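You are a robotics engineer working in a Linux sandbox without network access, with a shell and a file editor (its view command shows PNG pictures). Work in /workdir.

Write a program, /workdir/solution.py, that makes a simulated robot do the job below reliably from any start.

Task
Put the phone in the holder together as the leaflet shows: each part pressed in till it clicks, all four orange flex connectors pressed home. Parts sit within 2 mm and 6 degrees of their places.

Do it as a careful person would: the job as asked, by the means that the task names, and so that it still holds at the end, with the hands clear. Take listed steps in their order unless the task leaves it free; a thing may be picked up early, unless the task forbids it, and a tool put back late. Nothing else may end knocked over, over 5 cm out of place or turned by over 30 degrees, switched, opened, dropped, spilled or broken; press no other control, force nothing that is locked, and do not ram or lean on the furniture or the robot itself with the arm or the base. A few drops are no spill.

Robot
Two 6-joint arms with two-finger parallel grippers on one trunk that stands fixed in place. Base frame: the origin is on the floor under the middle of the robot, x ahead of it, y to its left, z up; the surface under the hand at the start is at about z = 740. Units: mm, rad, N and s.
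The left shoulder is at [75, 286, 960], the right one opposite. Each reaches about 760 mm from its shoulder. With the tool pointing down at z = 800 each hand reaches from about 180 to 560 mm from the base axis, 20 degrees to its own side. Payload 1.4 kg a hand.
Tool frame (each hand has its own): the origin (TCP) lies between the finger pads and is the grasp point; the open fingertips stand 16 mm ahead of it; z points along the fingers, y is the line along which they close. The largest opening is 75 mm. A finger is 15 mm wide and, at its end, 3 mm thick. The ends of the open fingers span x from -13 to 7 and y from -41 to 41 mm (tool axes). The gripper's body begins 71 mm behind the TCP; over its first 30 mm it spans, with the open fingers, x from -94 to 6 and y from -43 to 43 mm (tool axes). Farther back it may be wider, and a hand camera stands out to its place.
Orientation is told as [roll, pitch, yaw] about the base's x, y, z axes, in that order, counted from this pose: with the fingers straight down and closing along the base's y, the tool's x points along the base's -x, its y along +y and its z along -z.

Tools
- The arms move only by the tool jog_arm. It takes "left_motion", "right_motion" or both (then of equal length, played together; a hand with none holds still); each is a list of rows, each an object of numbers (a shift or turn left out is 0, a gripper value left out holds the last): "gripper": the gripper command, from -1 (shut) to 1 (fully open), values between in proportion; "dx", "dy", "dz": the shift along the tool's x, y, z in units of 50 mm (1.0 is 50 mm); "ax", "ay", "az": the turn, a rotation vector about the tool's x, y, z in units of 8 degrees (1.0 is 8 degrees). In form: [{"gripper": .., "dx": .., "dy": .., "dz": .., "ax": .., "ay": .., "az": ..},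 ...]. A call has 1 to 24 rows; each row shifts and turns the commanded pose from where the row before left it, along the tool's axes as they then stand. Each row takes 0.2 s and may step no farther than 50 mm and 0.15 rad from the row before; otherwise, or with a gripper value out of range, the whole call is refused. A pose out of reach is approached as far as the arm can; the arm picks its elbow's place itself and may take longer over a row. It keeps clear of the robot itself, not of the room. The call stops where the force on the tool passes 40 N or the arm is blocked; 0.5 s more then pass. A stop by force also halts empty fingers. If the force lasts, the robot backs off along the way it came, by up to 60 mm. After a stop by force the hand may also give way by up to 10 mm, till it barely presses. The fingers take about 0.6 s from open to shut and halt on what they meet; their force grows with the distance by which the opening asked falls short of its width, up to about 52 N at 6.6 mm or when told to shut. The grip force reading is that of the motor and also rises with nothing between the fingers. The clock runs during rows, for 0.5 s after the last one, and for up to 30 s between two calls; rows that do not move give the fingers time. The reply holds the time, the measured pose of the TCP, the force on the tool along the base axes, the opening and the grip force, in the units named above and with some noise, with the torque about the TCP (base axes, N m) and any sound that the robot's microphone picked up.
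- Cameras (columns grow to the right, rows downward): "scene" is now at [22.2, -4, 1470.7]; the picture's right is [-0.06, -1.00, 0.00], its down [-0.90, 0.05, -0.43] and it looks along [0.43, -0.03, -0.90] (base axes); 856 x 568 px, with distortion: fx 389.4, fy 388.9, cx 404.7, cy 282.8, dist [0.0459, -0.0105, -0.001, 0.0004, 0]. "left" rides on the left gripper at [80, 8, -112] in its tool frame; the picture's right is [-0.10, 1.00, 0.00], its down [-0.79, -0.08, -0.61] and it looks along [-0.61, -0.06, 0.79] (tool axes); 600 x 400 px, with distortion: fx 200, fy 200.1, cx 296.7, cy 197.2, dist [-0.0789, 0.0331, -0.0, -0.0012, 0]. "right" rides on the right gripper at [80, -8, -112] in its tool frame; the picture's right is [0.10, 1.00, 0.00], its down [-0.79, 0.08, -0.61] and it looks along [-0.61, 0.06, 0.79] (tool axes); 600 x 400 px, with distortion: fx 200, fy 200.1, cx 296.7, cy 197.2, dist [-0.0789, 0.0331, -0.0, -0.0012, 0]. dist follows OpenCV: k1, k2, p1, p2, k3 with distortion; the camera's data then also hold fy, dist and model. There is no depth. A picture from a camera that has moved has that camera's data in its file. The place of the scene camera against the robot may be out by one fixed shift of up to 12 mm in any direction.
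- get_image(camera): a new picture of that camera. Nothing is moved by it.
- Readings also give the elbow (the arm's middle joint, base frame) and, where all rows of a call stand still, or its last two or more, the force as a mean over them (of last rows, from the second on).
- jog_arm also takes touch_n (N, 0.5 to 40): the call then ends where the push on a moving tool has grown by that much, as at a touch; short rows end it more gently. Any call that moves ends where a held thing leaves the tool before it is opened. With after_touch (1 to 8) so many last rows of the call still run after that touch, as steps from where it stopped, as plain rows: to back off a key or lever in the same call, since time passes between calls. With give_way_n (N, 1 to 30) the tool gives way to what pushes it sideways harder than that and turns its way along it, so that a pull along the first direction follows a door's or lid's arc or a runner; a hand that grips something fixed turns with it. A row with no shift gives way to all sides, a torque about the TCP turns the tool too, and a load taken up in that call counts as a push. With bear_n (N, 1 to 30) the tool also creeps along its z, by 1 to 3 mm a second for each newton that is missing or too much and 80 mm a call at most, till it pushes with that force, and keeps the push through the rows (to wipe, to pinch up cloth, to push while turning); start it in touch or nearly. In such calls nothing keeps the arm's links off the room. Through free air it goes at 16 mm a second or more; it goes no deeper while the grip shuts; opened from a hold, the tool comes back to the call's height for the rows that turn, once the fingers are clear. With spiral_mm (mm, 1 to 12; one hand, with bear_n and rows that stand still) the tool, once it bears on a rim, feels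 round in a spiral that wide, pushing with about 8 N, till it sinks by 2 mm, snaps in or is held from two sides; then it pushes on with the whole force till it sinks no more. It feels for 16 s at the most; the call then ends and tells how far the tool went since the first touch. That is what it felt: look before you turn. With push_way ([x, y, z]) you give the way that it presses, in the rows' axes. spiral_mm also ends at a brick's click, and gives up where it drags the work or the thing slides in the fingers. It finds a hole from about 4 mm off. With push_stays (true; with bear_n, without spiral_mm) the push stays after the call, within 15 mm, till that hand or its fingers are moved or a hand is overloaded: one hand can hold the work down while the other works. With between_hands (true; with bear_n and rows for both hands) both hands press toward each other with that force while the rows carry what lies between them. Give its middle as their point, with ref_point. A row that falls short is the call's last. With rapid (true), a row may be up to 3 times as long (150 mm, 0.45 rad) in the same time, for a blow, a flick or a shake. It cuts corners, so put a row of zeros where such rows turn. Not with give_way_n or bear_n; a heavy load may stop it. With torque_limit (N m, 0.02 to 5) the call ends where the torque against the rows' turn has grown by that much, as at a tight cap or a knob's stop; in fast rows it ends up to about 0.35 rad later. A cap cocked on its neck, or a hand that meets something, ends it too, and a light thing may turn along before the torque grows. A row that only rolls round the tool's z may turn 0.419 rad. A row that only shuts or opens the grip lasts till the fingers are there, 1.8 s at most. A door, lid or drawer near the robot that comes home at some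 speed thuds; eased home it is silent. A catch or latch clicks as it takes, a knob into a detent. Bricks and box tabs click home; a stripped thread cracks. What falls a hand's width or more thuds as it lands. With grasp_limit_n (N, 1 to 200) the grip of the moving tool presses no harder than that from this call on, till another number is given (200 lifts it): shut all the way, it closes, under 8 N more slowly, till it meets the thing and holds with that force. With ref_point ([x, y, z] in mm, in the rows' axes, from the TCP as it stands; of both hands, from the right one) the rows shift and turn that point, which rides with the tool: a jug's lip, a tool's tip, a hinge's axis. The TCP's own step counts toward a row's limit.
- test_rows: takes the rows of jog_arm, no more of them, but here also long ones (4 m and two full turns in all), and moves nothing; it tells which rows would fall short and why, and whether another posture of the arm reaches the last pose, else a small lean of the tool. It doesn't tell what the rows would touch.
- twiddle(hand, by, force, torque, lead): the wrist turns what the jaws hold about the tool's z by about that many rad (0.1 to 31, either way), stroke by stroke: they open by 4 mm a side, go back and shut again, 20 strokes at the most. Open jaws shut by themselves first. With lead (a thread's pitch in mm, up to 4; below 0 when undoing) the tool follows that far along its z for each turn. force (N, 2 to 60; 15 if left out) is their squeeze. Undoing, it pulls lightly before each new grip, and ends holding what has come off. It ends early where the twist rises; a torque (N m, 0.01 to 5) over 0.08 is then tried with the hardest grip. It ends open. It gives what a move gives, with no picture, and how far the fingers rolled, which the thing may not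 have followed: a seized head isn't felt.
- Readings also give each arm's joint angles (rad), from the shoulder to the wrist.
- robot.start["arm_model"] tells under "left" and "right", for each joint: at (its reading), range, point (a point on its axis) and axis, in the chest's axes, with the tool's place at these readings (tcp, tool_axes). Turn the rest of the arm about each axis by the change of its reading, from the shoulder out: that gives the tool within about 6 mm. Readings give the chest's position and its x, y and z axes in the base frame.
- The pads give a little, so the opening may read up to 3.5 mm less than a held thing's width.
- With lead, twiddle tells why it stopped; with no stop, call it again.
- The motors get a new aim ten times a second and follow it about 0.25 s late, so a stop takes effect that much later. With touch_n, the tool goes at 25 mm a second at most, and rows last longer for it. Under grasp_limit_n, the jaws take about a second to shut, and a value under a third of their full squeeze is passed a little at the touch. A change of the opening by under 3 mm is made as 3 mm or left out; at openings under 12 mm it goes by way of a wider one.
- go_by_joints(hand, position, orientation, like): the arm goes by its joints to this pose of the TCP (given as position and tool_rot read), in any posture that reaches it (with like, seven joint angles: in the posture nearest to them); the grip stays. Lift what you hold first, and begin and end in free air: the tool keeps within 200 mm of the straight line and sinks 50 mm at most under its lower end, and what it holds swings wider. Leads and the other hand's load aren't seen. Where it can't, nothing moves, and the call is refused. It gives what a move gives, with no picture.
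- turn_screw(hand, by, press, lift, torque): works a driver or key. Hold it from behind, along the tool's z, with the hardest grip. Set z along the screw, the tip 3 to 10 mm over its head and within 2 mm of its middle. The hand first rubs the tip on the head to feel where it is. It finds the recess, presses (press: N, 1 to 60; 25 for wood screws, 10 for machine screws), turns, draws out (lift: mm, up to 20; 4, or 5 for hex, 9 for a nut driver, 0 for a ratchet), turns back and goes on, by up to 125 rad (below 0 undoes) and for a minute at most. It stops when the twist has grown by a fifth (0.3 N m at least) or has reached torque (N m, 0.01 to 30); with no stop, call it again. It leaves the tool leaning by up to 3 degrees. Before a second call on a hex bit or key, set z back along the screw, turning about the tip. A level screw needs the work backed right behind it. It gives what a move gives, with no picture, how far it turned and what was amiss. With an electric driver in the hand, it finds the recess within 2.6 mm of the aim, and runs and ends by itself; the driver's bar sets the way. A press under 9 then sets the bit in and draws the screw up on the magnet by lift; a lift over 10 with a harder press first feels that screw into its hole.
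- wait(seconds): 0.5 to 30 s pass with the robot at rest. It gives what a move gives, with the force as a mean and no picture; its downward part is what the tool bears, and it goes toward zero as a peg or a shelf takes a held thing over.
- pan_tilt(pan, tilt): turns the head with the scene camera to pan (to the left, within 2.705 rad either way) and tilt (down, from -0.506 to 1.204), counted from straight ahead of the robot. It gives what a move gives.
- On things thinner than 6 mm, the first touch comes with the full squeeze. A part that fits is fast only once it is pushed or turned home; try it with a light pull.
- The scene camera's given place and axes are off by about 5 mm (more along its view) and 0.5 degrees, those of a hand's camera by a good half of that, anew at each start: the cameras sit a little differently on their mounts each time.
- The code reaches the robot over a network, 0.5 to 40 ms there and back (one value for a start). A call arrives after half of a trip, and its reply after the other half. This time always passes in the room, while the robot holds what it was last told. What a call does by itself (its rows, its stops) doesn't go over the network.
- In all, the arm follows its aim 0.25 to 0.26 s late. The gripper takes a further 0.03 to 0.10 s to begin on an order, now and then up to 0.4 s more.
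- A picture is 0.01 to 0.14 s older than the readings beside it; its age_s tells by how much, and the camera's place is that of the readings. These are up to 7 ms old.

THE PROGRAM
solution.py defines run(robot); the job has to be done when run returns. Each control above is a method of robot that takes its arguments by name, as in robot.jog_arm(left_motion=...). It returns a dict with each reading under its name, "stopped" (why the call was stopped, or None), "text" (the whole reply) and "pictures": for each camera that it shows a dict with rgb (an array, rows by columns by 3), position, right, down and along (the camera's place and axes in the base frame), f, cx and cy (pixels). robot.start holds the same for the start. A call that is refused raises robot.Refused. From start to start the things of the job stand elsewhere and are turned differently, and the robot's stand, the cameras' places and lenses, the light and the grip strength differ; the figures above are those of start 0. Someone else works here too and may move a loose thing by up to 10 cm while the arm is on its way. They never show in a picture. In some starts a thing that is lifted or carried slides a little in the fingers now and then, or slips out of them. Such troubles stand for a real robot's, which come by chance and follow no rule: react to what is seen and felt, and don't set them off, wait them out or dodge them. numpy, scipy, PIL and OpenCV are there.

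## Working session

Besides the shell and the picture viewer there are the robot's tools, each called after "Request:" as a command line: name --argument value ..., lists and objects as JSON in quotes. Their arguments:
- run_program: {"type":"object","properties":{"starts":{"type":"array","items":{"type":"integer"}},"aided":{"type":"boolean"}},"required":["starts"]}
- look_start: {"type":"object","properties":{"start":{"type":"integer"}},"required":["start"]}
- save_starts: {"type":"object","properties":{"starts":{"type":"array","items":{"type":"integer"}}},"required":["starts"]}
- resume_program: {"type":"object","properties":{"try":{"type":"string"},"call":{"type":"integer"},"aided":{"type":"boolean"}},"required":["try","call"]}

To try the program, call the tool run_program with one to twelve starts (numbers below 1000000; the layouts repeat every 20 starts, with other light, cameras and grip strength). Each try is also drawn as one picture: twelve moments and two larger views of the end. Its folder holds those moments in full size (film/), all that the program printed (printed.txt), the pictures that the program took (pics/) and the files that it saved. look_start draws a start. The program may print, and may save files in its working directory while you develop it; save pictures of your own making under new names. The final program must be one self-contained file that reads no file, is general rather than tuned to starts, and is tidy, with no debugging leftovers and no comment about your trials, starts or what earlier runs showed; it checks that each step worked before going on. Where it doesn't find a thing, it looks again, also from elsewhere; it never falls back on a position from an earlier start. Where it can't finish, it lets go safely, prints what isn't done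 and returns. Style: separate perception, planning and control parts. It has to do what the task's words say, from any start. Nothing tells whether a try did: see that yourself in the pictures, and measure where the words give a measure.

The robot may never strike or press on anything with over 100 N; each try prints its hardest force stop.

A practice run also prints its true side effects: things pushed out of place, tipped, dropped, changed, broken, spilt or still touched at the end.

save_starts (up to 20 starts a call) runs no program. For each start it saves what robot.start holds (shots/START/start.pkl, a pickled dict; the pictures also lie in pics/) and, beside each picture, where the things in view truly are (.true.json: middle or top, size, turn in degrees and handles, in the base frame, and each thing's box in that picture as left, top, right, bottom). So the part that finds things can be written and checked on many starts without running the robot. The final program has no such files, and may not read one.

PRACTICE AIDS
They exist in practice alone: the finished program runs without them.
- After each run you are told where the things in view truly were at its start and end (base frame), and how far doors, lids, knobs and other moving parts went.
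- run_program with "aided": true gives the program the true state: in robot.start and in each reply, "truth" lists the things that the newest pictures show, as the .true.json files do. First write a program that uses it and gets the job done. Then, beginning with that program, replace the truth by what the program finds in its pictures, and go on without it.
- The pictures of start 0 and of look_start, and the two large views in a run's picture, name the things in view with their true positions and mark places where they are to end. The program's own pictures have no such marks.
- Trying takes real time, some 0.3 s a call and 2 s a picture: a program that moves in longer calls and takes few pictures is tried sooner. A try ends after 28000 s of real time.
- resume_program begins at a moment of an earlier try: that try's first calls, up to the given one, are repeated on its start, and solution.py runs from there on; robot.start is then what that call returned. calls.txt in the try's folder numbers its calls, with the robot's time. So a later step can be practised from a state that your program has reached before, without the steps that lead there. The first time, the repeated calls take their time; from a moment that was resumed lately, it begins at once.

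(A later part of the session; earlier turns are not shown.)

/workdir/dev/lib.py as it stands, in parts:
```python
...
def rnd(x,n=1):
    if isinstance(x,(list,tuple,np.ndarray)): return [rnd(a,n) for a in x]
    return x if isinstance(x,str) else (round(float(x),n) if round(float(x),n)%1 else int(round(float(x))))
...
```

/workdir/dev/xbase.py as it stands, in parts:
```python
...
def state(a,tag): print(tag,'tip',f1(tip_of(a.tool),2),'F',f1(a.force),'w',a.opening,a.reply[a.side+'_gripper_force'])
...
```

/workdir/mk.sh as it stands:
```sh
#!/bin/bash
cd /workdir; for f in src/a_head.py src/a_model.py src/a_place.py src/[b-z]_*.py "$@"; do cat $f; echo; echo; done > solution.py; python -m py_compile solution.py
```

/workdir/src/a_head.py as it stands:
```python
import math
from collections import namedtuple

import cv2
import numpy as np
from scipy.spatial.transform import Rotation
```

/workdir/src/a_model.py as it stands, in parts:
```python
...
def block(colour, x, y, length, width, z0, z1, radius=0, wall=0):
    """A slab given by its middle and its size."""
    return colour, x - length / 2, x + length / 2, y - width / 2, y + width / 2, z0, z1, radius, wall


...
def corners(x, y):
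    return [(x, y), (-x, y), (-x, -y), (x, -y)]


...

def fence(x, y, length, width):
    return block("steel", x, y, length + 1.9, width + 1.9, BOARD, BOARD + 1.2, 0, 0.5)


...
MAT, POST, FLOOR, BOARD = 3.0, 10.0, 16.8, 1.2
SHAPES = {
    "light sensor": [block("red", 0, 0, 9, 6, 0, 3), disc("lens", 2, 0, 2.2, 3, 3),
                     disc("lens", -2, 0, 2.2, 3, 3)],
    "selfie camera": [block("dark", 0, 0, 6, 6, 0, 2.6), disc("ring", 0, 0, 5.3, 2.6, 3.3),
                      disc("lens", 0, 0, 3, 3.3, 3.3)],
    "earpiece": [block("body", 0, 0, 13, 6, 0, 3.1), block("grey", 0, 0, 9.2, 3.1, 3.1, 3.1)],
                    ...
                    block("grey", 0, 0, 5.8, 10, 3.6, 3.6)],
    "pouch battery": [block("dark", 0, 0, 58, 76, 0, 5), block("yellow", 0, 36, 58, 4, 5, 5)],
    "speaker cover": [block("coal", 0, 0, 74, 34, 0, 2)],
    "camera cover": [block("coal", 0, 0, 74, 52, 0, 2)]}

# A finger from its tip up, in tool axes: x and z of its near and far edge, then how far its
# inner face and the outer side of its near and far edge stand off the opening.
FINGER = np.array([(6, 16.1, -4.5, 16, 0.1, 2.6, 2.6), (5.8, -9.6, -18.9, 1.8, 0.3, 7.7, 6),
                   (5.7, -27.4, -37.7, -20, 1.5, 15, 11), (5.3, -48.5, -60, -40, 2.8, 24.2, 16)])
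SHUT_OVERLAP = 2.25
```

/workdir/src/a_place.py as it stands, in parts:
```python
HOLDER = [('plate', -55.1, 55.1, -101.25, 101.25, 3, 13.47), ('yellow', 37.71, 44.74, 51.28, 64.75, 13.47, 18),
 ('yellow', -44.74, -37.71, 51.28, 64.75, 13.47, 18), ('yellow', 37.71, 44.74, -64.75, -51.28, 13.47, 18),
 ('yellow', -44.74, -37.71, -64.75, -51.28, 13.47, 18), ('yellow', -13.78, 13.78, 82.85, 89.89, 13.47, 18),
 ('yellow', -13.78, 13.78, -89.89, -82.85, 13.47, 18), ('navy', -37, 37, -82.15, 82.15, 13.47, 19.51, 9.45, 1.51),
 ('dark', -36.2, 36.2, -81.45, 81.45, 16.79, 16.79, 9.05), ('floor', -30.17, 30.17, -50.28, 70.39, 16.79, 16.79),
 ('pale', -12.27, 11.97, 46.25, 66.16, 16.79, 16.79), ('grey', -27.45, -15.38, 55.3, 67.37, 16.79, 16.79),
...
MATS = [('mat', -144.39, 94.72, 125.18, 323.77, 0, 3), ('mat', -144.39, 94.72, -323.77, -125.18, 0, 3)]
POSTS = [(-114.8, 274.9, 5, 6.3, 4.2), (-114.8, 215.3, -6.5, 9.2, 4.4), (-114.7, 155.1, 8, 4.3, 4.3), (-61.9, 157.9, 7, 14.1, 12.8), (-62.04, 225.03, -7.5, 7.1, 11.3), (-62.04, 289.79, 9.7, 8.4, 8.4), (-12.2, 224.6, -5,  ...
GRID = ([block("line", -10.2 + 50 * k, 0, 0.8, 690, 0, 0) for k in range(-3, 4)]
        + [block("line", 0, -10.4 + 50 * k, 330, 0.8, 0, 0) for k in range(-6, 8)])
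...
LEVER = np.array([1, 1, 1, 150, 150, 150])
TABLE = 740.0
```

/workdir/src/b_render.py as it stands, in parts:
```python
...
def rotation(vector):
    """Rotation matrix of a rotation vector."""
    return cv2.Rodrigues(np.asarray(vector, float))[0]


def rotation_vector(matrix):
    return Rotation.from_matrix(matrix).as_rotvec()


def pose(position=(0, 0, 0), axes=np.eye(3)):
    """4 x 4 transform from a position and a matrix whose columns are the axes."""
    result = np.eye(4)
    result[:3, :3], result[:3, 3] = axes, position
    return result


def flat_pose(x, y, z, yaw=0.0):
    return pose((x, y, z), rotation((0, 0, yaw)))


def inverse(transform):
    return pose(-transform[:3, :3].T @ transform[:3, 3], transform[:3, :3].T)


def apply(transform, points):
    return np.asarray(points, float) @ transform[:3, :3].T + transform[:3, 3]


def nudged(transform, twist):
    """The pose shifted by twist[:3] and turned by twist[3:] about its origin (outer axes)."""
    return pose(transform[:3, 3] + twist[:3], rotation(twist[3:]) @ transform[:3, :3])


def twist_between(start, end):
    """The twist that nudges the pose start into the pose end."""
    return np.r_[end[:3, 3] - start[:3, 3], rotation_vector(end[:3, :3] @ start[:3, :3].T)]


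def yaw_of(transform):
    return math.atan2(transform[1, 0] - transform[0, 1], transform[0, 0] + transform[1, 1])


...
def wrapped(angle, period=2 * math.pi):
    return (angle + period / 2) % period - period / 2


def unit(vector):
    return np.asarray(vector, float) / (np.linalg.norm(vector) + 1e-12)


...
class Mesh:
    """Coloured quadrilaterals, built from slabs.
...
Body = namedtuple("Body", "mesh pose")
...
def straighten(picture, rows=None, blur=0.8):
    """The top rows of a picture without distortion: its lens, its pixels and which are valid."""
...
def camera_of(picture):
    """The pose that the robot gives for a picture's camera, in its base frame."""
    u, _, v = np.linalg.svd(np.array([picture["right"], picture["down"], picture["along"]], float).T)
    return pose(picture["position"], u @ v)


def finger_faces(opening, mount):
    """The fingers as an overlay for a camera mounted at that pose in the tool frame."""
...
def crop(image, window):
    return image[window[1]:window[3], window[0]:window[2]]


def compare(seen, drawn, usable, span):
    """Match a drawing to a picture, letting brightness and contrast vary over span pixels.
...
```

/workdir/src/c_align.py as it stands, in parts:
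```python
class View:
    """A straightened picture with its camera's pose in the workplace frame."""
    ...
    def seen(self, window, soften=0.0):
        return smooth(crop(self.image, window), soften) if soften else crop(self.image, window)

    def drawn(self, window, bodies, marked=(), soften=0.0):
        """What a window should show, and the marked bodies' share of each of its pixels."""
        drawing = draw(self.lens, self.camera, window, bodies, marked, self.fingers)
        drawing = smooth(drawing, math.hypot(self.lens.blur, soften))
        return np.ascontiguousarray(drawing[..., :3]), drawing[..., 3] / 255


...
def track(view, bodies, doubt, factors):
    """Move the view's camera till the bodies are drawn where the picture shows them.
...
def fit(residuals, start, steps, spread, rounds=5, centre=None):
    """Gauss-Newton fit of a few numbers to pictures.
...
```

```bash
cd /workdir; python - <<'E'
import re
s=open('src/a_model.py').read()
old=s[s.index('    "pouch battery": ['):s.index('# A finger from')]
new='''    "pouch battery": [block("dark", 0, 0, 58, 76, 0, 5), block("yellow", 0, 36, 58, 4, 5, 5)],
    "speaker cover": [("coal", plate(74, 34, -10), 0, 1)],
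    "camera cover": [("coal", plate(74, 52, 10), 0, 1), block("ash", 9.9, -4, 28.8, 36, 1, 1),
                     block("mat", -18.85, -3.75, 13.7, 31.5, 1, 1)]}

# The leaflet's order.  For each part: what it sits on, its seat there (x, y, z), and in how
# many turns about its upright axis it looks and fits the same.
STEPS = [
    ("light sensor", None, (-19, 75.75, FLOOR), 2), ("selfie camera", None, (0, 75.75, FLOOR), 4),
    ("earpiece", None, (20.1, 75.75, FLOOR), 2), ("logic board", None, (0, 51.4, FLOOR), 1),
    ("tin shield", "logic board", (21.7, 7.05, BOARD), 2), ("copper shield", "logic board", (0.5, 6, BOARD), 2),
    ("wide-angle camera", "logic board", (-21.7, -8.45, BOARD), 4),
    ("main camera", "logic board", (-20.3, 9.9, BOARD), 4), ("port board", None, (0, -65.9, FLOOR), 1),
    ("brass shield", "port board", (0, 0.15, BOARD), 2), ("vibration motor", None, (27.35, -58.3, FLOOR), 12),
    ("earphone jack", None, (21.57, -72.25, FLOOR), 2), ("loudspeaker", None, (-24.5, -64.6, FLOOR), 2),
    ("pouch battery", None, (0, -8.9, FLOOR), 1), ("speaker cover", None, (0, -65, 21), 1),
    ("camera cover", None, (0, 56, 21), 1)]

# Flex connectors: what they hang on, their hinge there (x, y, z, turn), width and open angle.
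CONNECTORS = [("display connector", None, (4.4, 30.7, 19.5, 0), 16, 2.09),
              ("fingerprint connector", None, (-10.1, 30.7, 19.5, 0), 6, 2.09),
              ("port connector", None, (-0.2, -48.8, 20.2, math.pi), 10, 2.09),
              ("battery connector", "pouch battery", (21.5, 38, 3.5, 0), 8, 1.66)]
FLAP_LENGTH, PLUG_AT = 11.3, 7.5

'''
s=s.replace(old,new)
s=s.replace('''def fence(''','''def plate(length, width, radius):
    """Corners of a plate whose two corners on the +y side (radius < 0: -y side) are round."""
    size, angles = abs(radius), np.linspace(0, math.pi / 2, 5)
    arc = np.c_[length / 2 - size + size * np.cos(angles), width / 2 - size + size * np.sin(angles)]
    rim = np.r_[arc, arc[::-1] * (-1, 1), [(-length / 2, -width / 2), (length / 2, -width / 2)]]
    return rim * np.sign(radius)


def fence(''')
open('src/a_model.py','w').write(s)
E
cat > src/d_arm.py <<'E'
# ---------------------------------------------------------------------------
# Control: one arm
# ---------------------------------------------------------------------------

TOOL_DOWN = np.diag([-1.0, 1.0, -1.0])
TIP = 16.0
UP = np.array([0.0, 0.0, 1.0])
MOVING_JOINTS = [0, 1, 3, 4, 5, 6]
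FRICTION = np.array([3.3, 3.3, 0.8, 7.5, 8.0, 6.5]) / 1000     # how far each joint trails its command
RUN_UP = np.array([9, 12, 8, -22, 20, 20]) / 1000              # a last stretch that takes up all play
RUN_UP_LENGTH = 7.5


class Trouble(Exception):
    """A step did not go as planned."""


def tool_pose(tip, yaw=0.0, lean=0.0):
    """The tool with the middle of its fingertips at tip, turned by yaw, leaning ahead by lean."""
    axes = rotation((0, 0, yaw)) @ rotation((0, -lean, 0)) @ TOOL_DOWN
    return pose(np.asarray(tip, float) - TIP * axes[:, 2], axes)


def tip_of(tool):
    return apply(tool, (0, 0, TIP))


def shifted(transform, shift):
    return pose(shift) @ transform


def raised(transform, height):
    return shifted(transform, height * UP)


class Kinematics:
    """The arm's chain of joints, as the robot describes it, in the base frame."""

    def __init__(self, model, chest):
        self.zero = np.array(model["at"], float)[MOVING_JOINTS]
        self.limits = np.array(model["range"], float)[MOVING_JOINTS].T
        self.points = apply(chest, model["point"])[MOVING_JOINTS]
        self.axes = np.array([unit(chest[:3, :3] @ model["axis"][k]) for k in MOVING_JOINTS])
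        u, _, v = np.linalg.svd(np.array(model["tool_axes"], float).T)
        self.tool = chest @ pose(model["tcp"], u @ v)

    def forward(self, joints):
        """The tool's pose and its Jacobian."""
        turn, shift, axes, points = np.eye(3), np.zeros(3), np.empty((6, 3)), np.empty((6, 3))
        for k, angle in enumerate(joints - self.zero):
            axes[k], points[k] = turn @ self.axes[k], turn @ self.points[k] + shift
            turn = turn @ rotation(self.axes[k] * angle)
            shift = points[k] - turn @ self.points[k]
        tool = pose(shift, turn) @ self.tool
        return tool, np.vstack([np.cross(axes, tool[:3, 3] - points).T, axes.T])

    def solve(self, goal, joints, forward=None):
        """Joint angles near the given ones that reach goal, and by how much they miss it."""
        before = math.inf
        for _ in range(40):
            tool, jacobian = (forward or self.forward)(joints)
            miss = twist_between(tool, goal) * LEVER
            distance = np.linalg.norm(miss)
            if distance < 0.005 or abs(before - distance) < 0.01 * distance:
                break
            before, jacobian = distance, jacobian * LEVER[:, None]
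            step = np.linalg.solve(jacobian.T @ jacobian + 9 * np.eye(6), jacobian.T @ miss)
            joints = np.clip(joints + step / max(1.0, np.abs(step).max() / 0.5), *self.limits)
        return joints, distance


class Calibration:
    """Where the tool truly is in the workplace at given joint readings; learnt from each look.

    A Kalman filter over the joints' play, offsets, sag and scale, the pose of the arm's
    foot, and a shift of the tool.
    """

    SPREAD = np.r_[[0.003] * 6, [0.04] * 6, [0.04] * 6, [0.015] * 6, [25] * 3, [0.02] * 3, [1.5] * 3]
    MIDDLE = np.array([0.4, 0.7, 1.7, 0.7, 1.57, 0.4])

    def __init__(self, kinematics, workplace):
        self.kinematics, self.to_workplace = kinematics, inverse(workplace)
        self.state, self.covariance = np.zeros(len(self.SPREAD)), np.diag(self.SPREAD ** 2)
        self.last_joints = self.MIDDLE

    def _terms(self, joints):
        """For each joint, the factors of its play, offset, sag and scale."""
        tool, jacobian = self.kinematics.forward(joints)
        to_weight = tool[:3, :3] @ (-30, 0, -130)
        load = (jacobian[2] + jacobian[3] * to_weight[1] - jacobian[4] * to_weight[0]) / 300
        return np.array([np.exp(-np.abs(joints - self.last_joints) / 0.15), np.ones(6), load, joints - self.MIDDLE])

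    def forward(self, joints):
        """The tool's true pose and its Jacobian, in the workplace frame."""
        errors = (self._terms(joints) * self.state[:24].reshape(4, 6)).sum(0)
        tool, jacobian = self.kinematics.forward(joints + errors)
        foot = pose(self.state[24:27], rotation(self.state[27:30])) @ self.to_workplace
        return foot @ tool @ pose(self.state[30:]), (foot[:3, :3] @ jacobian.reshape(2, 3, 6)).reshape(6, 6)

    def expect(self, joints, mount):
        """The camera's expected pose, the covariance of that, and its slope by the state."""
        kept = np.r_[self._terms(joints)[0], np.ones(27)]
        self.state, self.last_joints = self.state * kept, joints
        self.covariance = self.covariance * np.outer(kept, kept) + np.diag((1 - kept ** 2) * self.SPREAD ** 2)
        self.covariance[:6, :6] += np.eye(6) * 0.001 ** 2
        tool, jacobian = self.forward(joints)
        camera = tool @ mount
        by_joint = jacobian_at(jacobian, camera[:3, 3] - tool[:3, 3])
        by_foot = jacobian_at(np.eye(6), camera[:3, 3] - self.state[24:27])
        by_tool = np.vstack([tool[:3, :3], np.zeros((3, 3))])
        slope = np.hstack([by_joint * factors for factors in self._terms(joints)] + [by_foot, by_tool])
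        return camera, slope @ self.covariance @ slope.T, slope

    def learn(self, slope, surprise, noise):
        gain = self.covariance @ slope.T @ np.linalg.inv(slope @ self.covariance @ slope.T + noise)
        self.state = self.state + gain @ surprise
        self.covariance = self.covariance - gain @ slope @ self.covariance
        self.covariance = (self.covariance + self.covariance.T) / 2


def jacobian_at(jacobian, offset):
    """The Jacobian of a point that rides at this offset from the one it was given for."""
    return np.vstack([jacobian[:3] + np.cross(jacobian[3:].T, offset).T, jacobian[3:]])


def gripper_row(opening):
    return {"gripper": float(np.clip(opening / 37.5 - 1, -1, 1))}


class Arm:
    """Moves one arm by true poses in the workplace frame."""

    def __init__(self, robot, side):
        self.robot, self.side = robot, side
        start = robot.start
        chest = pose(start["chest position"], np.array(start["chest axes"], float).T)
        self.kinematics = Kinematics(start["arm_model"][side], chest)
        self.calibration = Calibration(self.kinematics, pose((0, 0, TABLE)))
        self.take_reading(start)
        self.command = self.joints
        self.lead = FRICTION * np.sign(RUN_UP)
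        self.mount = self.given_mount = inverse(self.read_pose) @ camera_of(start["pictures"][side])
        self.blur = 0.8
        self.sounds = []

    def take_reading(self, reply):
        axes = Rotation.from_euler("xyz", reply[self.side + "_tool_rot"]).as_matrix() @ TOOL_DOWN
        self.read_pose = pose(reply[self.side + "_position"], axes)
        guess = np.array(reply[self.side + "_joint angles"], float)[MOVING_JOINTS]
        self.joints = self.kinematics.solve(self.read_pose, guess)[0]
        self.opening = float(reply[self.side + "_gripper_width"])
        self.force = np.array(reply[self.side + "_force"], float)

    @property
    def tool(self):
        return self.calibration.forward(self.joints)[0]

    def joints_for(self, goal, near=None):
        return self.kinematics.solve(goal, self.joints if near is None else near, self.calibration.forward)

    def joints_along(self, goals, stride):
        """Joint angles, a row apart, on the straight lines through these poses."""
        path, start = [self.joints], self.tool
        for goal in goals:
            twist = twist_between(start, goal)
            count = max(1, math.ceil(max(np.linalg.norm(twist[:3]) / stride, np.linalg.norm(twist[3:]) / 0.13)))
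            for k in range(count):
                joints, miss = self.joints_for(nudged(start, twist * (k + 1) / count), path[-1])
                path.append(joints)
            if miss > 5.0:
                raise Trouble(f"the {self.side} arm cannot reach {tip_of(goal).round()}")
            start = goal
        return path[1:]

    def rows_through(self, path):
        """Rows that take the commanded pose through these joint angles in turn."""
        rows, here = [], self.kinematics.forward(self.command)[0]
        for joints in path:
            start, there = here, self.kinematics.forward(joints)[0]
            twist = twist_between(start, there)
            count = max(1, math.ceil(max(np.linalg.norm(twist[:3]) / 49, np.linalg.norm(twist[3:]) / 0.148)))
            for k in range(count):
                step = inverse(here) @ nudged(start, twist * (k + 1) / count)
                values = np.r_[step[:3, 3] / 50, np.degrees(rotation_vector(step[:3, :3])) / 8]
                rows.append(dict(zip(("dx", "dy", "dz", "ax", "ay", "az"), map(float, values))))
                here = here @ step
        return rows

    def play(self, rows, **options):
        for first in range(0, len(rows), 24):
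            reply = self.robot.jog_arm(**{self.side + "_motion": rows[first:first + 24]}, **options)
            self.take_reading(reply)
            if reply.get("heard"):
                self.sounds.append(reply["heard"])
            if reply["stopped"]:
                self.command = self.joints
                raise Trouble(f"the {self.side} arm stopped: {reply['stopped']}")

    def run(self, path, rest=1, opening=None):
        """Command these joint angles in turn, changing the opening on the way if one is given."""
        rows = self.rows_through(path) + [{}] * rest
        if opening is not None:
            rows[0] = {**rows[0], **gripper_row(opening)}
        self.play(rows)
        self.command = path[-1]

    def move(self, *goals, stride=40.0, **options):
        """Go straight through poses, leading each joint by its friction at the end."""
        path = [self.joints] + self.joints_along(goals, stride)
        travel = path[-1] - path[max(len(path) - 3, 0)]
        path[-1] = path[-1] + self.lead - FRICTION * np.sign(RUN_UP) + FRICTION * np.clip(travel / 0.008, -1, 1)
        self.run(path[1:], **options)

    def approach(self, goal, via=(), way=UP, tolerance=math.inf, tries=4, stride=40.0, **options):
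        """Come down on goal from way, with all joints ending in the same direction each time.

        The command's lead is learnt from each attempt.  Returns the fingertips' error.
        """
        path = self.joints_along([*via, shifted(goal, RUN_UP_LENGTH * way)], stride)
        joints, miss = self.joints_for(goal, path[-1])
        if miss > 0.5:
            raise Trouble(f"the {self.side} arm cannot reach {tip_of(goal).round()}")
        jacobian = jacobian_at(self.calibration.forward(joints)[1], TIP * goal[:3, 2])[:3]
        run_up = RUN_UP + np.linalg.pinv(jacobian) @ (-RUN_UP_LENGTH * way - jacobian @ RUN_UP)
        for _ in range(tries):
            aim = joints + self.lead
            self.run(path[:-1] + [aim - run_up * share for share in (1, 1, 2 / 3, 1 / 3, 0)], **options)
            error = tip_of(self.tool) - tip_of(goal)
            self.lead = self.lead + (joints - self.joints) * (0.9 if np.linalg.norm(error) > 2 else 0.5)
            if np.linalg.norm(error * (1, 1, 0.7)) < tolerance:
                break
            path = []
        return error

    def push_on(self, depth):
        """Carry the command straight down by depth, beyond whatever the fingers rest on."""
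        here = self.kinematics.forward(self.command)[0]
        down = -self.calibration.to_workplace[2, :3]
        count = math.ceil(abs(depth) / 2.5)
        self.run([self.kinematics.solve(shifted(here, down * depth * (k + 1) / count), self.command)[0]
                  for k in range(count)], rest=0)

    def grip(self, opening, **options):
        self.play([gripper_row(opening)], **options)
E
cat > src/e_world.py <<'E'
# ---------------------------------------------------------------------------
# Perception: the workplace as known so far
# ---------------------------------------------------------------------------

USABLE_ROWS = 224
FLAT = np.eye(6)[[0, 1, 5]]


class Part:
    """A loose part.  Its pose is that of the middle of its underside, None while unknown."""

    def __init__(self, name, base, seat, turns):
        self.name, self.base, self.seat_on_base, self.turns = name, base, pose(seat), turns
        self.mesh = Mesh(SHAPES[name])
        high = self.mesh.quads.max((0, 1))
        self.size = high * (2, 2, 1)
        self.flank = SHAPES[name][0][-1 if len(SHAPES[name][0]) == 4 else 6]
        self.box = np.array([(x, y, z) for x, y in corners(*high[:2]) for z in (0, high[2])])
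        self.pose, self.done = None, False

    @property
    def seat(self):
        return self.base.pose @ self.seat_on_base if self.base else self.seat_on_base

    def bodies(self, at):
        return [Body(self.mesh, at)]


class Connector:
    """A flap that swings about the x axis of its hinge and lies along +y when home."""

    def __init__(self, name, base, hinge, width, angle):
        self.name, self.base, self.hinge_on_base, self.angle = name, base, flat_pose(*hinge), angle
        self.width, self.done = width, False
        self.mesh = Mesh([block("orange", 0, FLAP_LENGTH / 2, width, FLAP_LENGTH, -0.3, -0.1),
                          block("black", 0, PLUG_AT, width - 2, 1.4, -1.3, -0.3)])

    @property
    def hinge(self):
        return self.base.pose @ self.hinge_on_base if self.base else self.hinge_on_base

    def body(self, base_pose=np.eye(4)):
        return Body(self.mesh, base_pose @ self.hinge_on_base @ pose(axes=rotation((self.angle, 0, 0))))


class World:
    def __init__(self):
        posts = [("mat", apply(flat_pose(x, y, 0, math.radians(turn)), np.c_[corners(a / 2, b / 2), [0] * 4])[:, :2],
                  MAT, POST) for x, y, turn, a, b in POSTS]
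        self.fixed = Body(Mesh(HOLDER + MATS + GRID + posts), pose())
        self.parts = {}
        for name, base, seat, turns in STEPS:
            self.parts[name] = Part(name, self.parts.get(base), seat, turns)
        self.connectors = {name: Connector(name, self.parts.get(base), *rest) for name, base, *rest in CONNECTORS}

    def bodies_of(self, part, at):
        return [Body(part.mesh, at)] + [flap.body(at) for flap in self.connectors.values() if flap.base is part]

    def bodies(self, without=None):
        bodies = [self.fixed] + [flap.body() for flap in self.connectors.values() if flap.base is None]
        for part in self.parts.values():
            if part.pose is not None and part is not without:
                bodies += self.bodies_of(part, part.pose)
        return bodies


def snapshot(arm):
    """A view from the hand's camera, at the pose that the arm's calibration expects."""
    picture = arm.robot.get_image(camera=arm.side)["pictures"][arm.side]
    arm.read_pose = camera_of(picture) @ inverse(arm.given_mount)
    arm.joints = arm.kinematics.solve(arm.read_pose, arm.joints)[0]
    view = View(*straighten(picture, USABLE_ROWS, arm.blur), arm.tool @ arm.mount,
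                finger_faces(arm.opening or -SHUT_OVERLAP, arm.mount))
    view.opening = arm.opening or -SHUT_OVERLAP
    return view


def look(arm, world, view=None):
    """Take a picture, find the camera's true pose in it, and teach that to the arm."""
    view = view or snapshot(arm)
    expected, doubt, slope = arm.calibration.expect(arm.joints, arm.mount)
    view.camera = expected
    rough = np.sqrt(np.diag(doubt)[:3].max()) > 4
    information = track(view, world.bodies(), 4 * doubt, (8, 4, 2, 1) if rough else (4, 2, 1))
    noise = 2 * np.linalg.inv(information + np.diag(LEVER ** 2) * 1e-4) + np.diag((0.03 / LEVER) ** 2)
    view.surprise = twist_between(expected, view.camera)
    arm.calibration.learn(slope, view.surprise, noise)
    return view


def fit_mount(arm, views, bodies):
    """Find how the camera sits on the hand, and its blur, from the fingers in these views."""
    window = (176, 152, 424, 212)
    for soften, rounds in ((3.0, 4), (1.2, 3), (0.0, 5)):
        def residuals(twist):
            for view in views:
                view.fingers = finger_faces(view.opening, nudged(arm.given_mount, twist))
                yield view.seen(window, soften), view.drawn(window, bodies, soften=soften)[0], crop(view.valid, window), 5 + 2 * soften
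        twist = fit(lambda twist: list(residuals(twist)), twist_between(arm.given_mount, arm.mount),
                    (0.4 + soften / 3) / LEVER, np.r_[[2.5] * 3, [0.004] * 3], rounds, np.zeros(6))[0]
        remount(arm, nudged(arm.given_mount, twist))

    def misfit(blur):
        for view in views:
            view.lens.blur = blur
        return sum((compare(*pair)[0] ** 2).sum() for pair in residuals(twist))
    arm.blur = min(np.arange(0.4, 2.0, 0.1), key=misfit)


def remount(arm, mount):
    """Take a better pose of the camera on the hand, keeping what was learnt of the camera."""
    arm.calibration.state[30:] += arm.mount[:3, 3] - mount[:3, 3]
    arm.mount = mount


def fit_part(world, part, views, basis=FLAT, spread=(2, 2, 0.1), softenings=(1.5, 0.0)):
    """Refine a part's pose along the twists in basis (its own axes); returns their covariance."""
    start, others = part.pose, world.bodies(part)
    reach = np.linalg.norm(part.size) / 2
    steps = 0.3 / (np.linalg.norm(basis[:, :3], axis=1) + reach * np.linalg.norm(basis[:, 3:], axis=1))
    values = np.zeros(len(basis))

    def posed(values):
        return start @ nudged(pose(), values @ basis)

    for soften in softenings:
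        frames = []
        for view in views:
            window = view.window(apply(posed(values), part.box), 6 + 2 * soften)
            if window:
                frames.append((view, window, view.seen(window, soften)))

        def residuals(values):
            return [(seen, view.drawn(window, others, world.bodies_of(part, posed(values)), soften)[0],
                     crop(view.valid, window), 4 + 2 * soften) for view, window, seen in frames]
        values, covariance = fit(residuals, values, steps * (1 + soften), spread, 5, np.zeros(len(basis)))
    part.pose = posed(values)
    return covariance
E
cat > src/g_plan.py <<'E'
# ---------------------------------------------------------------------------
# Planning
# ---------------------------------------------------------------------------

LEANS = (0.0, 0.15, 0.3, 0.45, 0.6, -0.15, -0.3, -0.45, -0.6)
CATCH = 1.2           # a part rests this far above its seat till it is pressed
FINGER_GAP = 0.3
HAND_CORNERS = np.array([(x, y, z) for x, z in ((-94, -71), (-60, -40), (-4.5, 16), (95, -95), (6, 16))
                         for y in (-45, 45)], float)

Grasp = namedtuple("Grasp", "hold width opening cost")
Transfer = namedtuple("Transfer", "arm grasp target cost")


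class Relief:
    """The height of everything known, on a grid over the workplace, widened by a margin."""

    SCALE, CORNER, SIZE = 2.0, np.array([-260.0, -440.0]), (1760, 920)

    def __init__(self, bodies, margin=1.0):
        quads = np.concatenate([apply(body.pose, body.mesh.quads[body.mesh.normals @ body.pose[2, :3] > 1e-6])
                                for body in bodies])
        tops, outlines = quads[:, :, 2].max(1), np.int32((quads[:, :, :2] - self.CORNER) * self.SCALE * 16)
        heights = np.zeros(self.SIZE, np.float32)
        for k in np.argsort(tops):
            cv2.fillConvexPoly(heights, outlines[k], float(tops[k]), cv2.LINE_8, 4)
        size = 2 * round(margin * self.SCALE) + 1
        self.heights = cv2.dilate(heights, cv2.getStructuringElement(cv2.MORPH_ELLIPSE, (size, size)))

    def under(self, points):
        cells = np.rint((points[..., :2] - self.CORNER) * self.SCALE).astype(int)
        return self.heights[cells[..., 1].clip(0, self.SIZE[0] - 1), cells[..., 0].clip(0, self.SIZE[1] - 1)]

    def rise_needed(self, points):
        """How far the points must go up to be clear of everything."""
        return float((self.under(points) - points[:, 2]).max())


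@functools.lru_cache(maxsize=None)
def finger_points(narrow, wide):
    """Points on the undersides of both fingers between two openings (tool axes)."""
    profile = np.array([(6, -9.6, 7.7), (6, TIP, 2.6), (-4.5, TIP, 2.6), (-18.9, 1.8, 6), (-30, -11, 9)])
    points = []
    for start, end in zip(profile, profile[1:]):
        for x, z, thickness in np.linspace(start, end, 9):
            for y in np.linspace(narrow / 2, wide / 2 + thickness, math.ceil((wide - narrow) / 2 + thickness)):
                points += [(x, y, z), (x, -y, z)]
    return np.array(points)


def release_opening(width):
    return max(width + 4, 13.0)


def strain(arm, tool):
    """A cost for bringing the arm to this pose; infinite where it cannot or must not go."""
    hand = apply(tool, HAND_CORNERS)
    if (hand[:, 0] > MAT_END + LEAFLET_SLOPE * hand[:, 2]).any():
        return math.inf
    joints, miss = arm.joints_for(tool, Calibration.MIDDLE)
    room = np.minimum(joints - arm.kinematics.limits[0], arm.kinematics.limits[1] - joints)
    if miss > 0.1 or room.min() < 0.08 or joints[2] < 0.6:
        return math.inf
    return 4 * max(0.0, 0.95 - joints[2]) + 4 * max(0.0, 0.25 - room.min()) + 0.5 * max(0.0, joints[0] - 0.7)


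def grasp_frame(part, turn, lean, slide, height):
    """The tool's pose in a part's frame: pads centred slide ahead, lowest corner at height."""
    axes = rotation((0, 0, turn)) @ rotation((0, -lean, 0)) @ TOOL_DOWN
    corner = np.array([6.0 if lean >= 0 else -4.5, 0, TIP])
    wedge = min(10.5, (part.flank - max(height, 0)) / max(math.tan(abs(lean)), 1e-3))
    ahead = slide - math.copysign(0.47 * wedge, lean)
    return pose((ahead * math.cos(turn), ahead * math.sin(turn), height) - axes @ corner, axes)


def grasps(part, at, relief):
    """The ways to grip a part that lies at this pose without touching anything else."""
    sides = 12 if part.turns > 4 else 4
    for turn in np.arange(sides) * 2 * math.pi / sides:
        along, width = part.size[:2] if abs(math.cos(turn)) > 0.5 else part.size[1::-1]
        reach = 0.0 if part.turns > 4 else along / 2
        for lean, share in itertools.product(LEANS if width < 65 else (), (0, -0.3, 0.3, -0.6, 0.6)):
            if share and (not reach or abs(share) * reach > 8):
                continue
            for room in (9.0, 6.0, 4.0):
                opening, wanted = max(width + room, 13.0), min(part.flank - 2.4, 1.5)
                tool = at @ grasp_frame(part, turn, lean, share * reach, wanted)
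                rise = max(0.0, relief.rise_needed(apply(tool, finger_points(width, opening)))) / at[2, 2]
                if wanted + rise <= max(part.flank - 1.8, 0.01):
                    hold = inverse(grasp_frame(part, turn, lean, share * reach, wanted + rise))
                    cost = (2.5 * abs(lean) + 0.5 * (lean < 0) + 1.2 * abs(share) + 0.25 * (9 - room)
                            + 6 * abs(tool[2, 1]) + 3 * max(0.0, 0.85 + tool[2, 2]))
                    yield Grasp(hold, width, opening, cost)
                    break


def release_pose(target, hold, width, relief):
    """The tool's pose for letting go over target, and how far the part then drops."""
    tool = target @ inverse(hold)
    drop = max(0.0, relief.rise_needed(apply(tool, finger_points(width, release_opening(width)))) + FINGER_GAP)
    return raised(tool, drop), drop


def best_transfer(arms, at, options, targets, relief, favoured=None, bound=math.inf):
    """The cheapest way to take a part from at to one of the targets [(pose, cost)], or None."""
    candidates = []
    for grasp, (target, extra) in itertools.product(options, targets):
        release, drop = release_pose(target, grasp.hold, grasp.width, relief)
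        turned = abs(yaw_of(release @ pose(axes=TOOL_DOWN)))
        if turned < 2.6:
            cost = grasp.cost + extra + 0.5 * drop + 0.5 * turned
            candidates += [(cost + 0.6 * (arm is not favoured), arm, grasp, target, release) for arm in arms]
    best, known = None, {}
    for cost, arm, grasp, target, release in sorted(candidates, key=lambda candidate: candidate[0]):
        if cost >= bound:
            break
        for tool in (at @ inverse(grasp.hold), release):
            key = (arm.side, tool[:3, :3].round(2).tobytes(), tool is release, target[:2, 3].tobytes())
            if cost < bound:
                cost += known[key] if key in known else known.setdefault(key, strain(arm, tool))
        if cost < bound:
            best, bound = Transfer(arm, grasp, target, cost), cost
    return best


def seat_targets(part, at):
    """The poses from which the part can be pressed home; the least turn from at costs nothing."""
    period, seat = 2 * math.pi / part.turns, raised(part.seat, CATCH)
    nearest = round(wrapped(yaw_of(at) - yaw_of(seat)) / period)
    return [(seat @ flat_pose(0, 0, 0, (nearest + k) * period), OTHER_WAY_ROUND * (k > 0 and part.turns <= 4))
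            for k in range(part.turns)]


OTHER_WAY_ROUND = 3.0
MAT_END, LEAFLET_SLOPE = 90.0, 0.65


def resting_places(world, part):
    """Free places where the part can be put down between two grips."""
    relief = Relief(world.bodies(part), margin=3.0)
    radius = np.linalg.norm(part.size[:2]) / 2
    if part.flank < 1.5:
        spots = [(x, y, POST, 0.0) for x, y, _, a, b in POSTS if min(a, b) > 0.45 * min(part.size[:2])]
        radius += 4
    else:
        spots = [(x, y, 0.0, 0.0) for x in (-72 - radius, -110 - radius) for y in (0, -60, 60)]
        radius += 10
    disc_points = np.array([(r * math.cos(a), r * math.sin(a), 0) for r in np.linspace(0, radius, 12)
                            for a in np.linspace(0, 2 * math.pi, 60)])
    return [flat_pose(*spot) for spot in spots if relief.rise_needed(disc_points + spot[:3]) < 0.1]


def plan_transfer(world, arms, part, favoured):
    """How to bring a part to its seat, or else to a place from which it can be brought there."""
    relief = Relief(world.bodies(part))
    options = list(grasps(part, part.pose, relief))
    best = best_transfer(arms, part.pose, options, seat_targets(part, part.pose), relief, favoured)
    if best and best.cost < RELAY_COST + 2:
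        return best, relief
    for place in resting_places(world, part):
        for turn in (0.0, 0.6, -0.6, 1.57, -1.57):
            rest = place @ flat_pose(0, 0, 0, turn)
            bound = (best.cost if best else math.inf) - RELAY_COST
            first = best_transfer(arms, part.pose, options, [(raised(rest, 0.3), 0.0)], relief, favoured, bound)
            if first:
                second = best_transfer(arms, rest, list(grasps(part, rest, relief)), seat_targets(part, rest),
                                       relief, first.arm, bound - first.cost)
                if second:
                    best = first._replace(cost=first.cost + second.cost + RELAY_COST)
                    break
    if best is None:
        raise Trouble(f"no way was found to grip the {part.name} and bring it to its seat")
    return best, relief


RELAY_COST = 5.0
E
sed -i 's/^import math/import functools\nimport itertools\nimport math/' src/a_head.py
cat > dev/pl1.py <<'E'
from lib import *
L=[(376,0),(526,100),(376,0),(376,100),(476,-50),(426,100),(376,150),(426,50),(376,100),(376,-50),(476,0),(476,100),(376,100),(476,50),(426,100),(476,50),(476,0),(426,50),(476,-50),(476,0)]
def truth_all(k):
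    T={}
    for f in glob.glob(f'/workdir/shots/{k}/pics/*.true.json'):
        for t in json.load(open(f))['things']: T[t['name']]=t
    return T
if __name__=='__main__':
  for k in map(int,sys.argv[1:]):
    S=pickle.load(open(f'/workdir/shots/{k}/start.pkl','rb'))
    class R: start=S
    A=[Arm(R,s) for s in('left','right')]; W=World(); T=truth_all(k)
    for a in A: a.calibration=Calibration(a.kinematics,pose((*L[k],740)))
    for n,p in W.parts.items():
        if n in T and not T[n]['tilt']:
            t=T[n]; z=t['foot_top_z'][0]-740+('cover' in n); p.pose=flat_pose(t['centre'][0]-L[k][0],t['centre'][1]-L[k][1],z,math.radians(t['yaw']+90))
    fav=A[0]; print('== layout',k,L[k])
    for n,p in W.parts.items():
        if n=='pouch battery':
            for c in list(W.connectors.values())[:3]: c.angle=0
        if n=='speaker cover': W.connectors['battery connector'].angle=0
        while p.pose is not None:
            t0=time.time()
            try: m,rel=plan_transfer(W,A,p,fav)
            except Trouble as e: print(e); break
            fav=m.arm; g=inverse(m.grasp.hold); r,drop=release_pose(m.target,m.grasp.hold,m.grasp.width,rel)
            print(f'{n:18}',m.arm.side[0],'from',rnd(p.pose[:3,3],0),'to',rnd(m.target[:3,3],0),rnd(math.degrees(yaw_of(m.target)),0),'yaw',rnd(math.degrees(yaw_of(r@pose(axes=TOOL_DOWN))),0),'lean',rnd(-math.asin(g[2,0]),2),'tip',rnd(tip_of(g)),'open',m.grasp.opening,'drop',rnd(drop),'cost',rnd(m.cost),'t',rnd(time.time()-t0))
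            p.pose=raised(m.target,-0.3)
            if np.linalg.norm(m.target[:2,3]-p.seat[:2,3])<1: break
        p.pose=p.seat
E
cd dev; python pl1.py 0 1 4
```

```text
== layout 0 (376, 0)
light sensor       l from [-115, 275, 10] to [-19, 76, 18] 0 yaw 0 lean 0 tip [1.1, 0, 0.6] open 15.0 drop 1.2 cost 0.6 t 0
earpiece           l from [-119, 204, 3] to [20, 76, 18] 0 yaw -90 lean 0 tip [0, -1.1, 0.7] open 22.0 drop 1.1 cost 1.3 t 0
logic board        l from [45, 174, 10] to [0, 51, 18] 0 yaw -90 lean 0 tip [0, -1.1, -1.2] open 67.0 drop 2.6 cost 2.1 t 0
tin shield         l from [-85, 254, 3] to [22, 58, 19] 0 yaw 0 lean 0 tip [1.1, 0, 0] open 25.0 drop 0.3 cost 0.2 t 0
copper shield      l from [-20, 181, 3] to [0, 57, 19] 0 yaw 0 lean 0 tip [1.1, 0, 0] open 27.0 drop 0.3 cost 0.2 t 0
wide-angle camera  l from [-12, 225, 10] to [-22, 43, 19] 0 yaw 0 lean 0.15 tip [1, 0, 1.8] open 17.0 drop 0 cost 0.4 t 0
main camera        l from [-49, 268, 3] to [-20, 61, 19] 0 yaw 0 lean 0 tip [1.1, 0, 1.2] open 21.0 drop 0 cost 0 t 0
port board         r from [-112, -165, 10] to [0, -66, 18] 0 yaw 90 lean 0 tip [0, 1.1, -1.2] open 35.0 drop 1.6 cost 2.2 t 0
brass shield       r from [-60, -283, 3] to [0, -66, 19] 0 yaw 0 lean 0 tip [1.1, 0, 0] open 18.0 drop 1.5 cost 0.7 t 0
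vibration motor    r from [-112, -287, 10] to [27, -58, 18] 0 yaw 0 lean 0 tip [1.1, 0, 0.6] open 18.807852804032304 drop 0.8 cost 0.4 t 0.1
earphone jack      r from [-97, -236, 3] to [22, -72, 18] 0 yaw 0 lean 0 tip [2, 0, 1.5] open 21.0 drop 0.6 cost 0.7 t 0
loudspeaker        r from [-21, -206, 3] to [-24, -65, 18] 0 yaw 0 lean 0 tip [1.1, 0, 1.2] open 32.0 drop 0.6 cost 0.3 t 0
pouch battery      r from [42, -183, 10] to [0, -9, 18] 0 yaw 90 lean 0 tip [0, 1.1, 1.5] open 67.0 drop 0 cost 0.8 t 0
speaker cover      r from [42, -287, 10] to [0, -65, 22] 0 yaw 0 lean 0 tip [1.1, 0, -1.4] open 43.0 drop 1.3 cost 0.6 t 0
camera cover       l from [47, 274, 10] to [0, 56, 22] 0 yaw 0 lean 0 tip [1.1, 0, -1.4] open 61.0 drop 1.3 cost 1.2 t 0
== layout 1 (526, 100)
logic board        l from [45, 170, 10] to [0, 51, 18] 0 yaw 90 lean 0 tip [0, 1.1, -1.2] open 67.0 drop 2.6 cost 2.7 t 0
tin shield         l from [-38, 244, 3] to [22, 58, 19] 0 yaw 0 lean 0.3 tip [2.7, 0, 1.8] open 25.0 drop 0.3 cost 0.9 t 0.1
copper shield      l from [-77, 183, 3] to [0, 57, 19] 0 yaw 0 lean 0.15 tip [1, 0, 0.9] open 27.0 drop 0.3 cost 0.5 t 0
main camera        l from [-16, 194, 3] to [-20, 61, 19] 0 yaw 0 lean 0.15 tip [1, 0, 2.1] open 21.0 drop 0 cost 0.4 t 0
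port board         l from [-112, -188, 3] to [0, -66, 18] 0 yaw -90 lean 0.45 tip [0, -4.2, 2.6] open 35.0 drop 0.4 cost 2.3 t 0.1
brass shield       l from [-37, -165, 3] to [0, -66, 19] 0 yaw 0 lean 0.45 tip [3.5, 0, 2.6] open 18.0 drop 1.5 cost 1.9 t 0.1
vibration motor    l from [-112, -287, 10] to [27, -58, 18] 60 yaw 0 lean 0.6 tip [1.7, -2.9, 4] open 18.807852804032304 drop 0.8 cost 2.1 t 1.1
earphone jack      l from [-111, -241, 3] to [22, -72, 18] 0 yaw -90 lean 0.6 tip [0, -3.2, 4.9] open 15.0 drop 0 cost 3 t 0.2
loudspeaker        r from [-39, -204, 3] to [-24, -65, 18] 0 yaw 0 lean 0.45 tip [3.1, 0, 3.8] open 32.0 drop 0.6 cost 2 t 0.2
pouch battery      r from [42, -183, 10] to [-158, 60, 0] -90 yaw 0 lean 0.6 tip [0, 2.5, 4.9] open 67.0 drop 0 cost 9.6 t 4.3
pouch battery      l from [-158, 60, 0] to [0, -9, 18] 0 yaw 90 lean 0 tip [0, 1.1, 1.5] open 67.0 drop 0 cost 1.8 t 0.1
speaker cover      r from [42, -287, 10] to [0, -65, 22] 0 yaw 0 lean 0.6 tip [4.3, 0, 2] open 43.0 drop 1.3 cost 2.8 t 0.1
camera cover       l from [46, 279, 10] to [0, 56, 22] 0 yaw 0 lean 0.3 tip [4.2, 0, 0.4] open 61.0 drop 1.3 cost 2 t 0.1
== layout 4 (476, -50)
earpiece           l from [-30, 264, 3] to [20, 76, 18] 0 yaw 0 lean 0.3 tip [2.1, 0, 2.5] open 15.0 drop 1.1 cost 1.3 t 0.1
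logic board        l from [39, 171, 10] to [0, 51, 18] 0 yaw -90 lean 0.3 tip [0, -3.9, 0.6] open 67.0 drop 2.6 cost 2.8 t 0.1
tin shield         l from [-38, 191, 3] to [22, 58, 19] 0 yaw 0 lean 0.3 tip [2.7, 0, 1.8] open 25.0 drop 0.3 cost 0.9 t 0.1
main camera        l from [26, 221, 3] to [-20, 61, 19] 0 yaw 0 lean 0.15 tip [1, 0, 2.1] open 21.0 drop 0 cost 0.4 t 0
brass shield       r from [-108, -256, 3] to [0, -66, 19] 0 yaw 0 lean 0 tip [1.1, 0, 0] open 18.0 drop 1.5 cost 1.3 t 0
vibration motor    r from [-112, -287, 10] to [27, -58, 18] 0 yaw 0 lean 0.15 tip [1, 0, 1.5] open 18.807852804032304 drop 0.8 cost 0.8 t 0.1
earphone jack      r from [-56, -271, 3] to [22, -72, 18] 0 yaw 0 lean 0.15 tip [1, 0, 2.4] open 21.0 drop 0.3 cost 0.5 t 0
loudspeaker        r from [-69, -184, 3] to [-24, -65, 18] 0 yaw 0 lean 0 tip [-1.2, 0, 1.2] open 32.0 drop 0.6 cost 0.7 t 0
pouch battery      r from [42, -183, 10] to [0, -9, 18] 0 yaw 90 lean 0 tip [0, 1.1, 1.5] open 67.0 drop 0 cost 1 t 0
speaker cover      r from [42, -287, 10] to [0, -65, 22] 0 yaw 0 lean 0 tip [1.1, 0, -1.4] open 43.0 drop 1.3 cost 0.8 t 0
camera cover       l from [52, 280, 10] to [0, 56, 22] 0 yaw 0 lean 0.3 tip [4.2, 0, 0.4] open 61.0 drop 1.3 cost 2 t 0.1
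```

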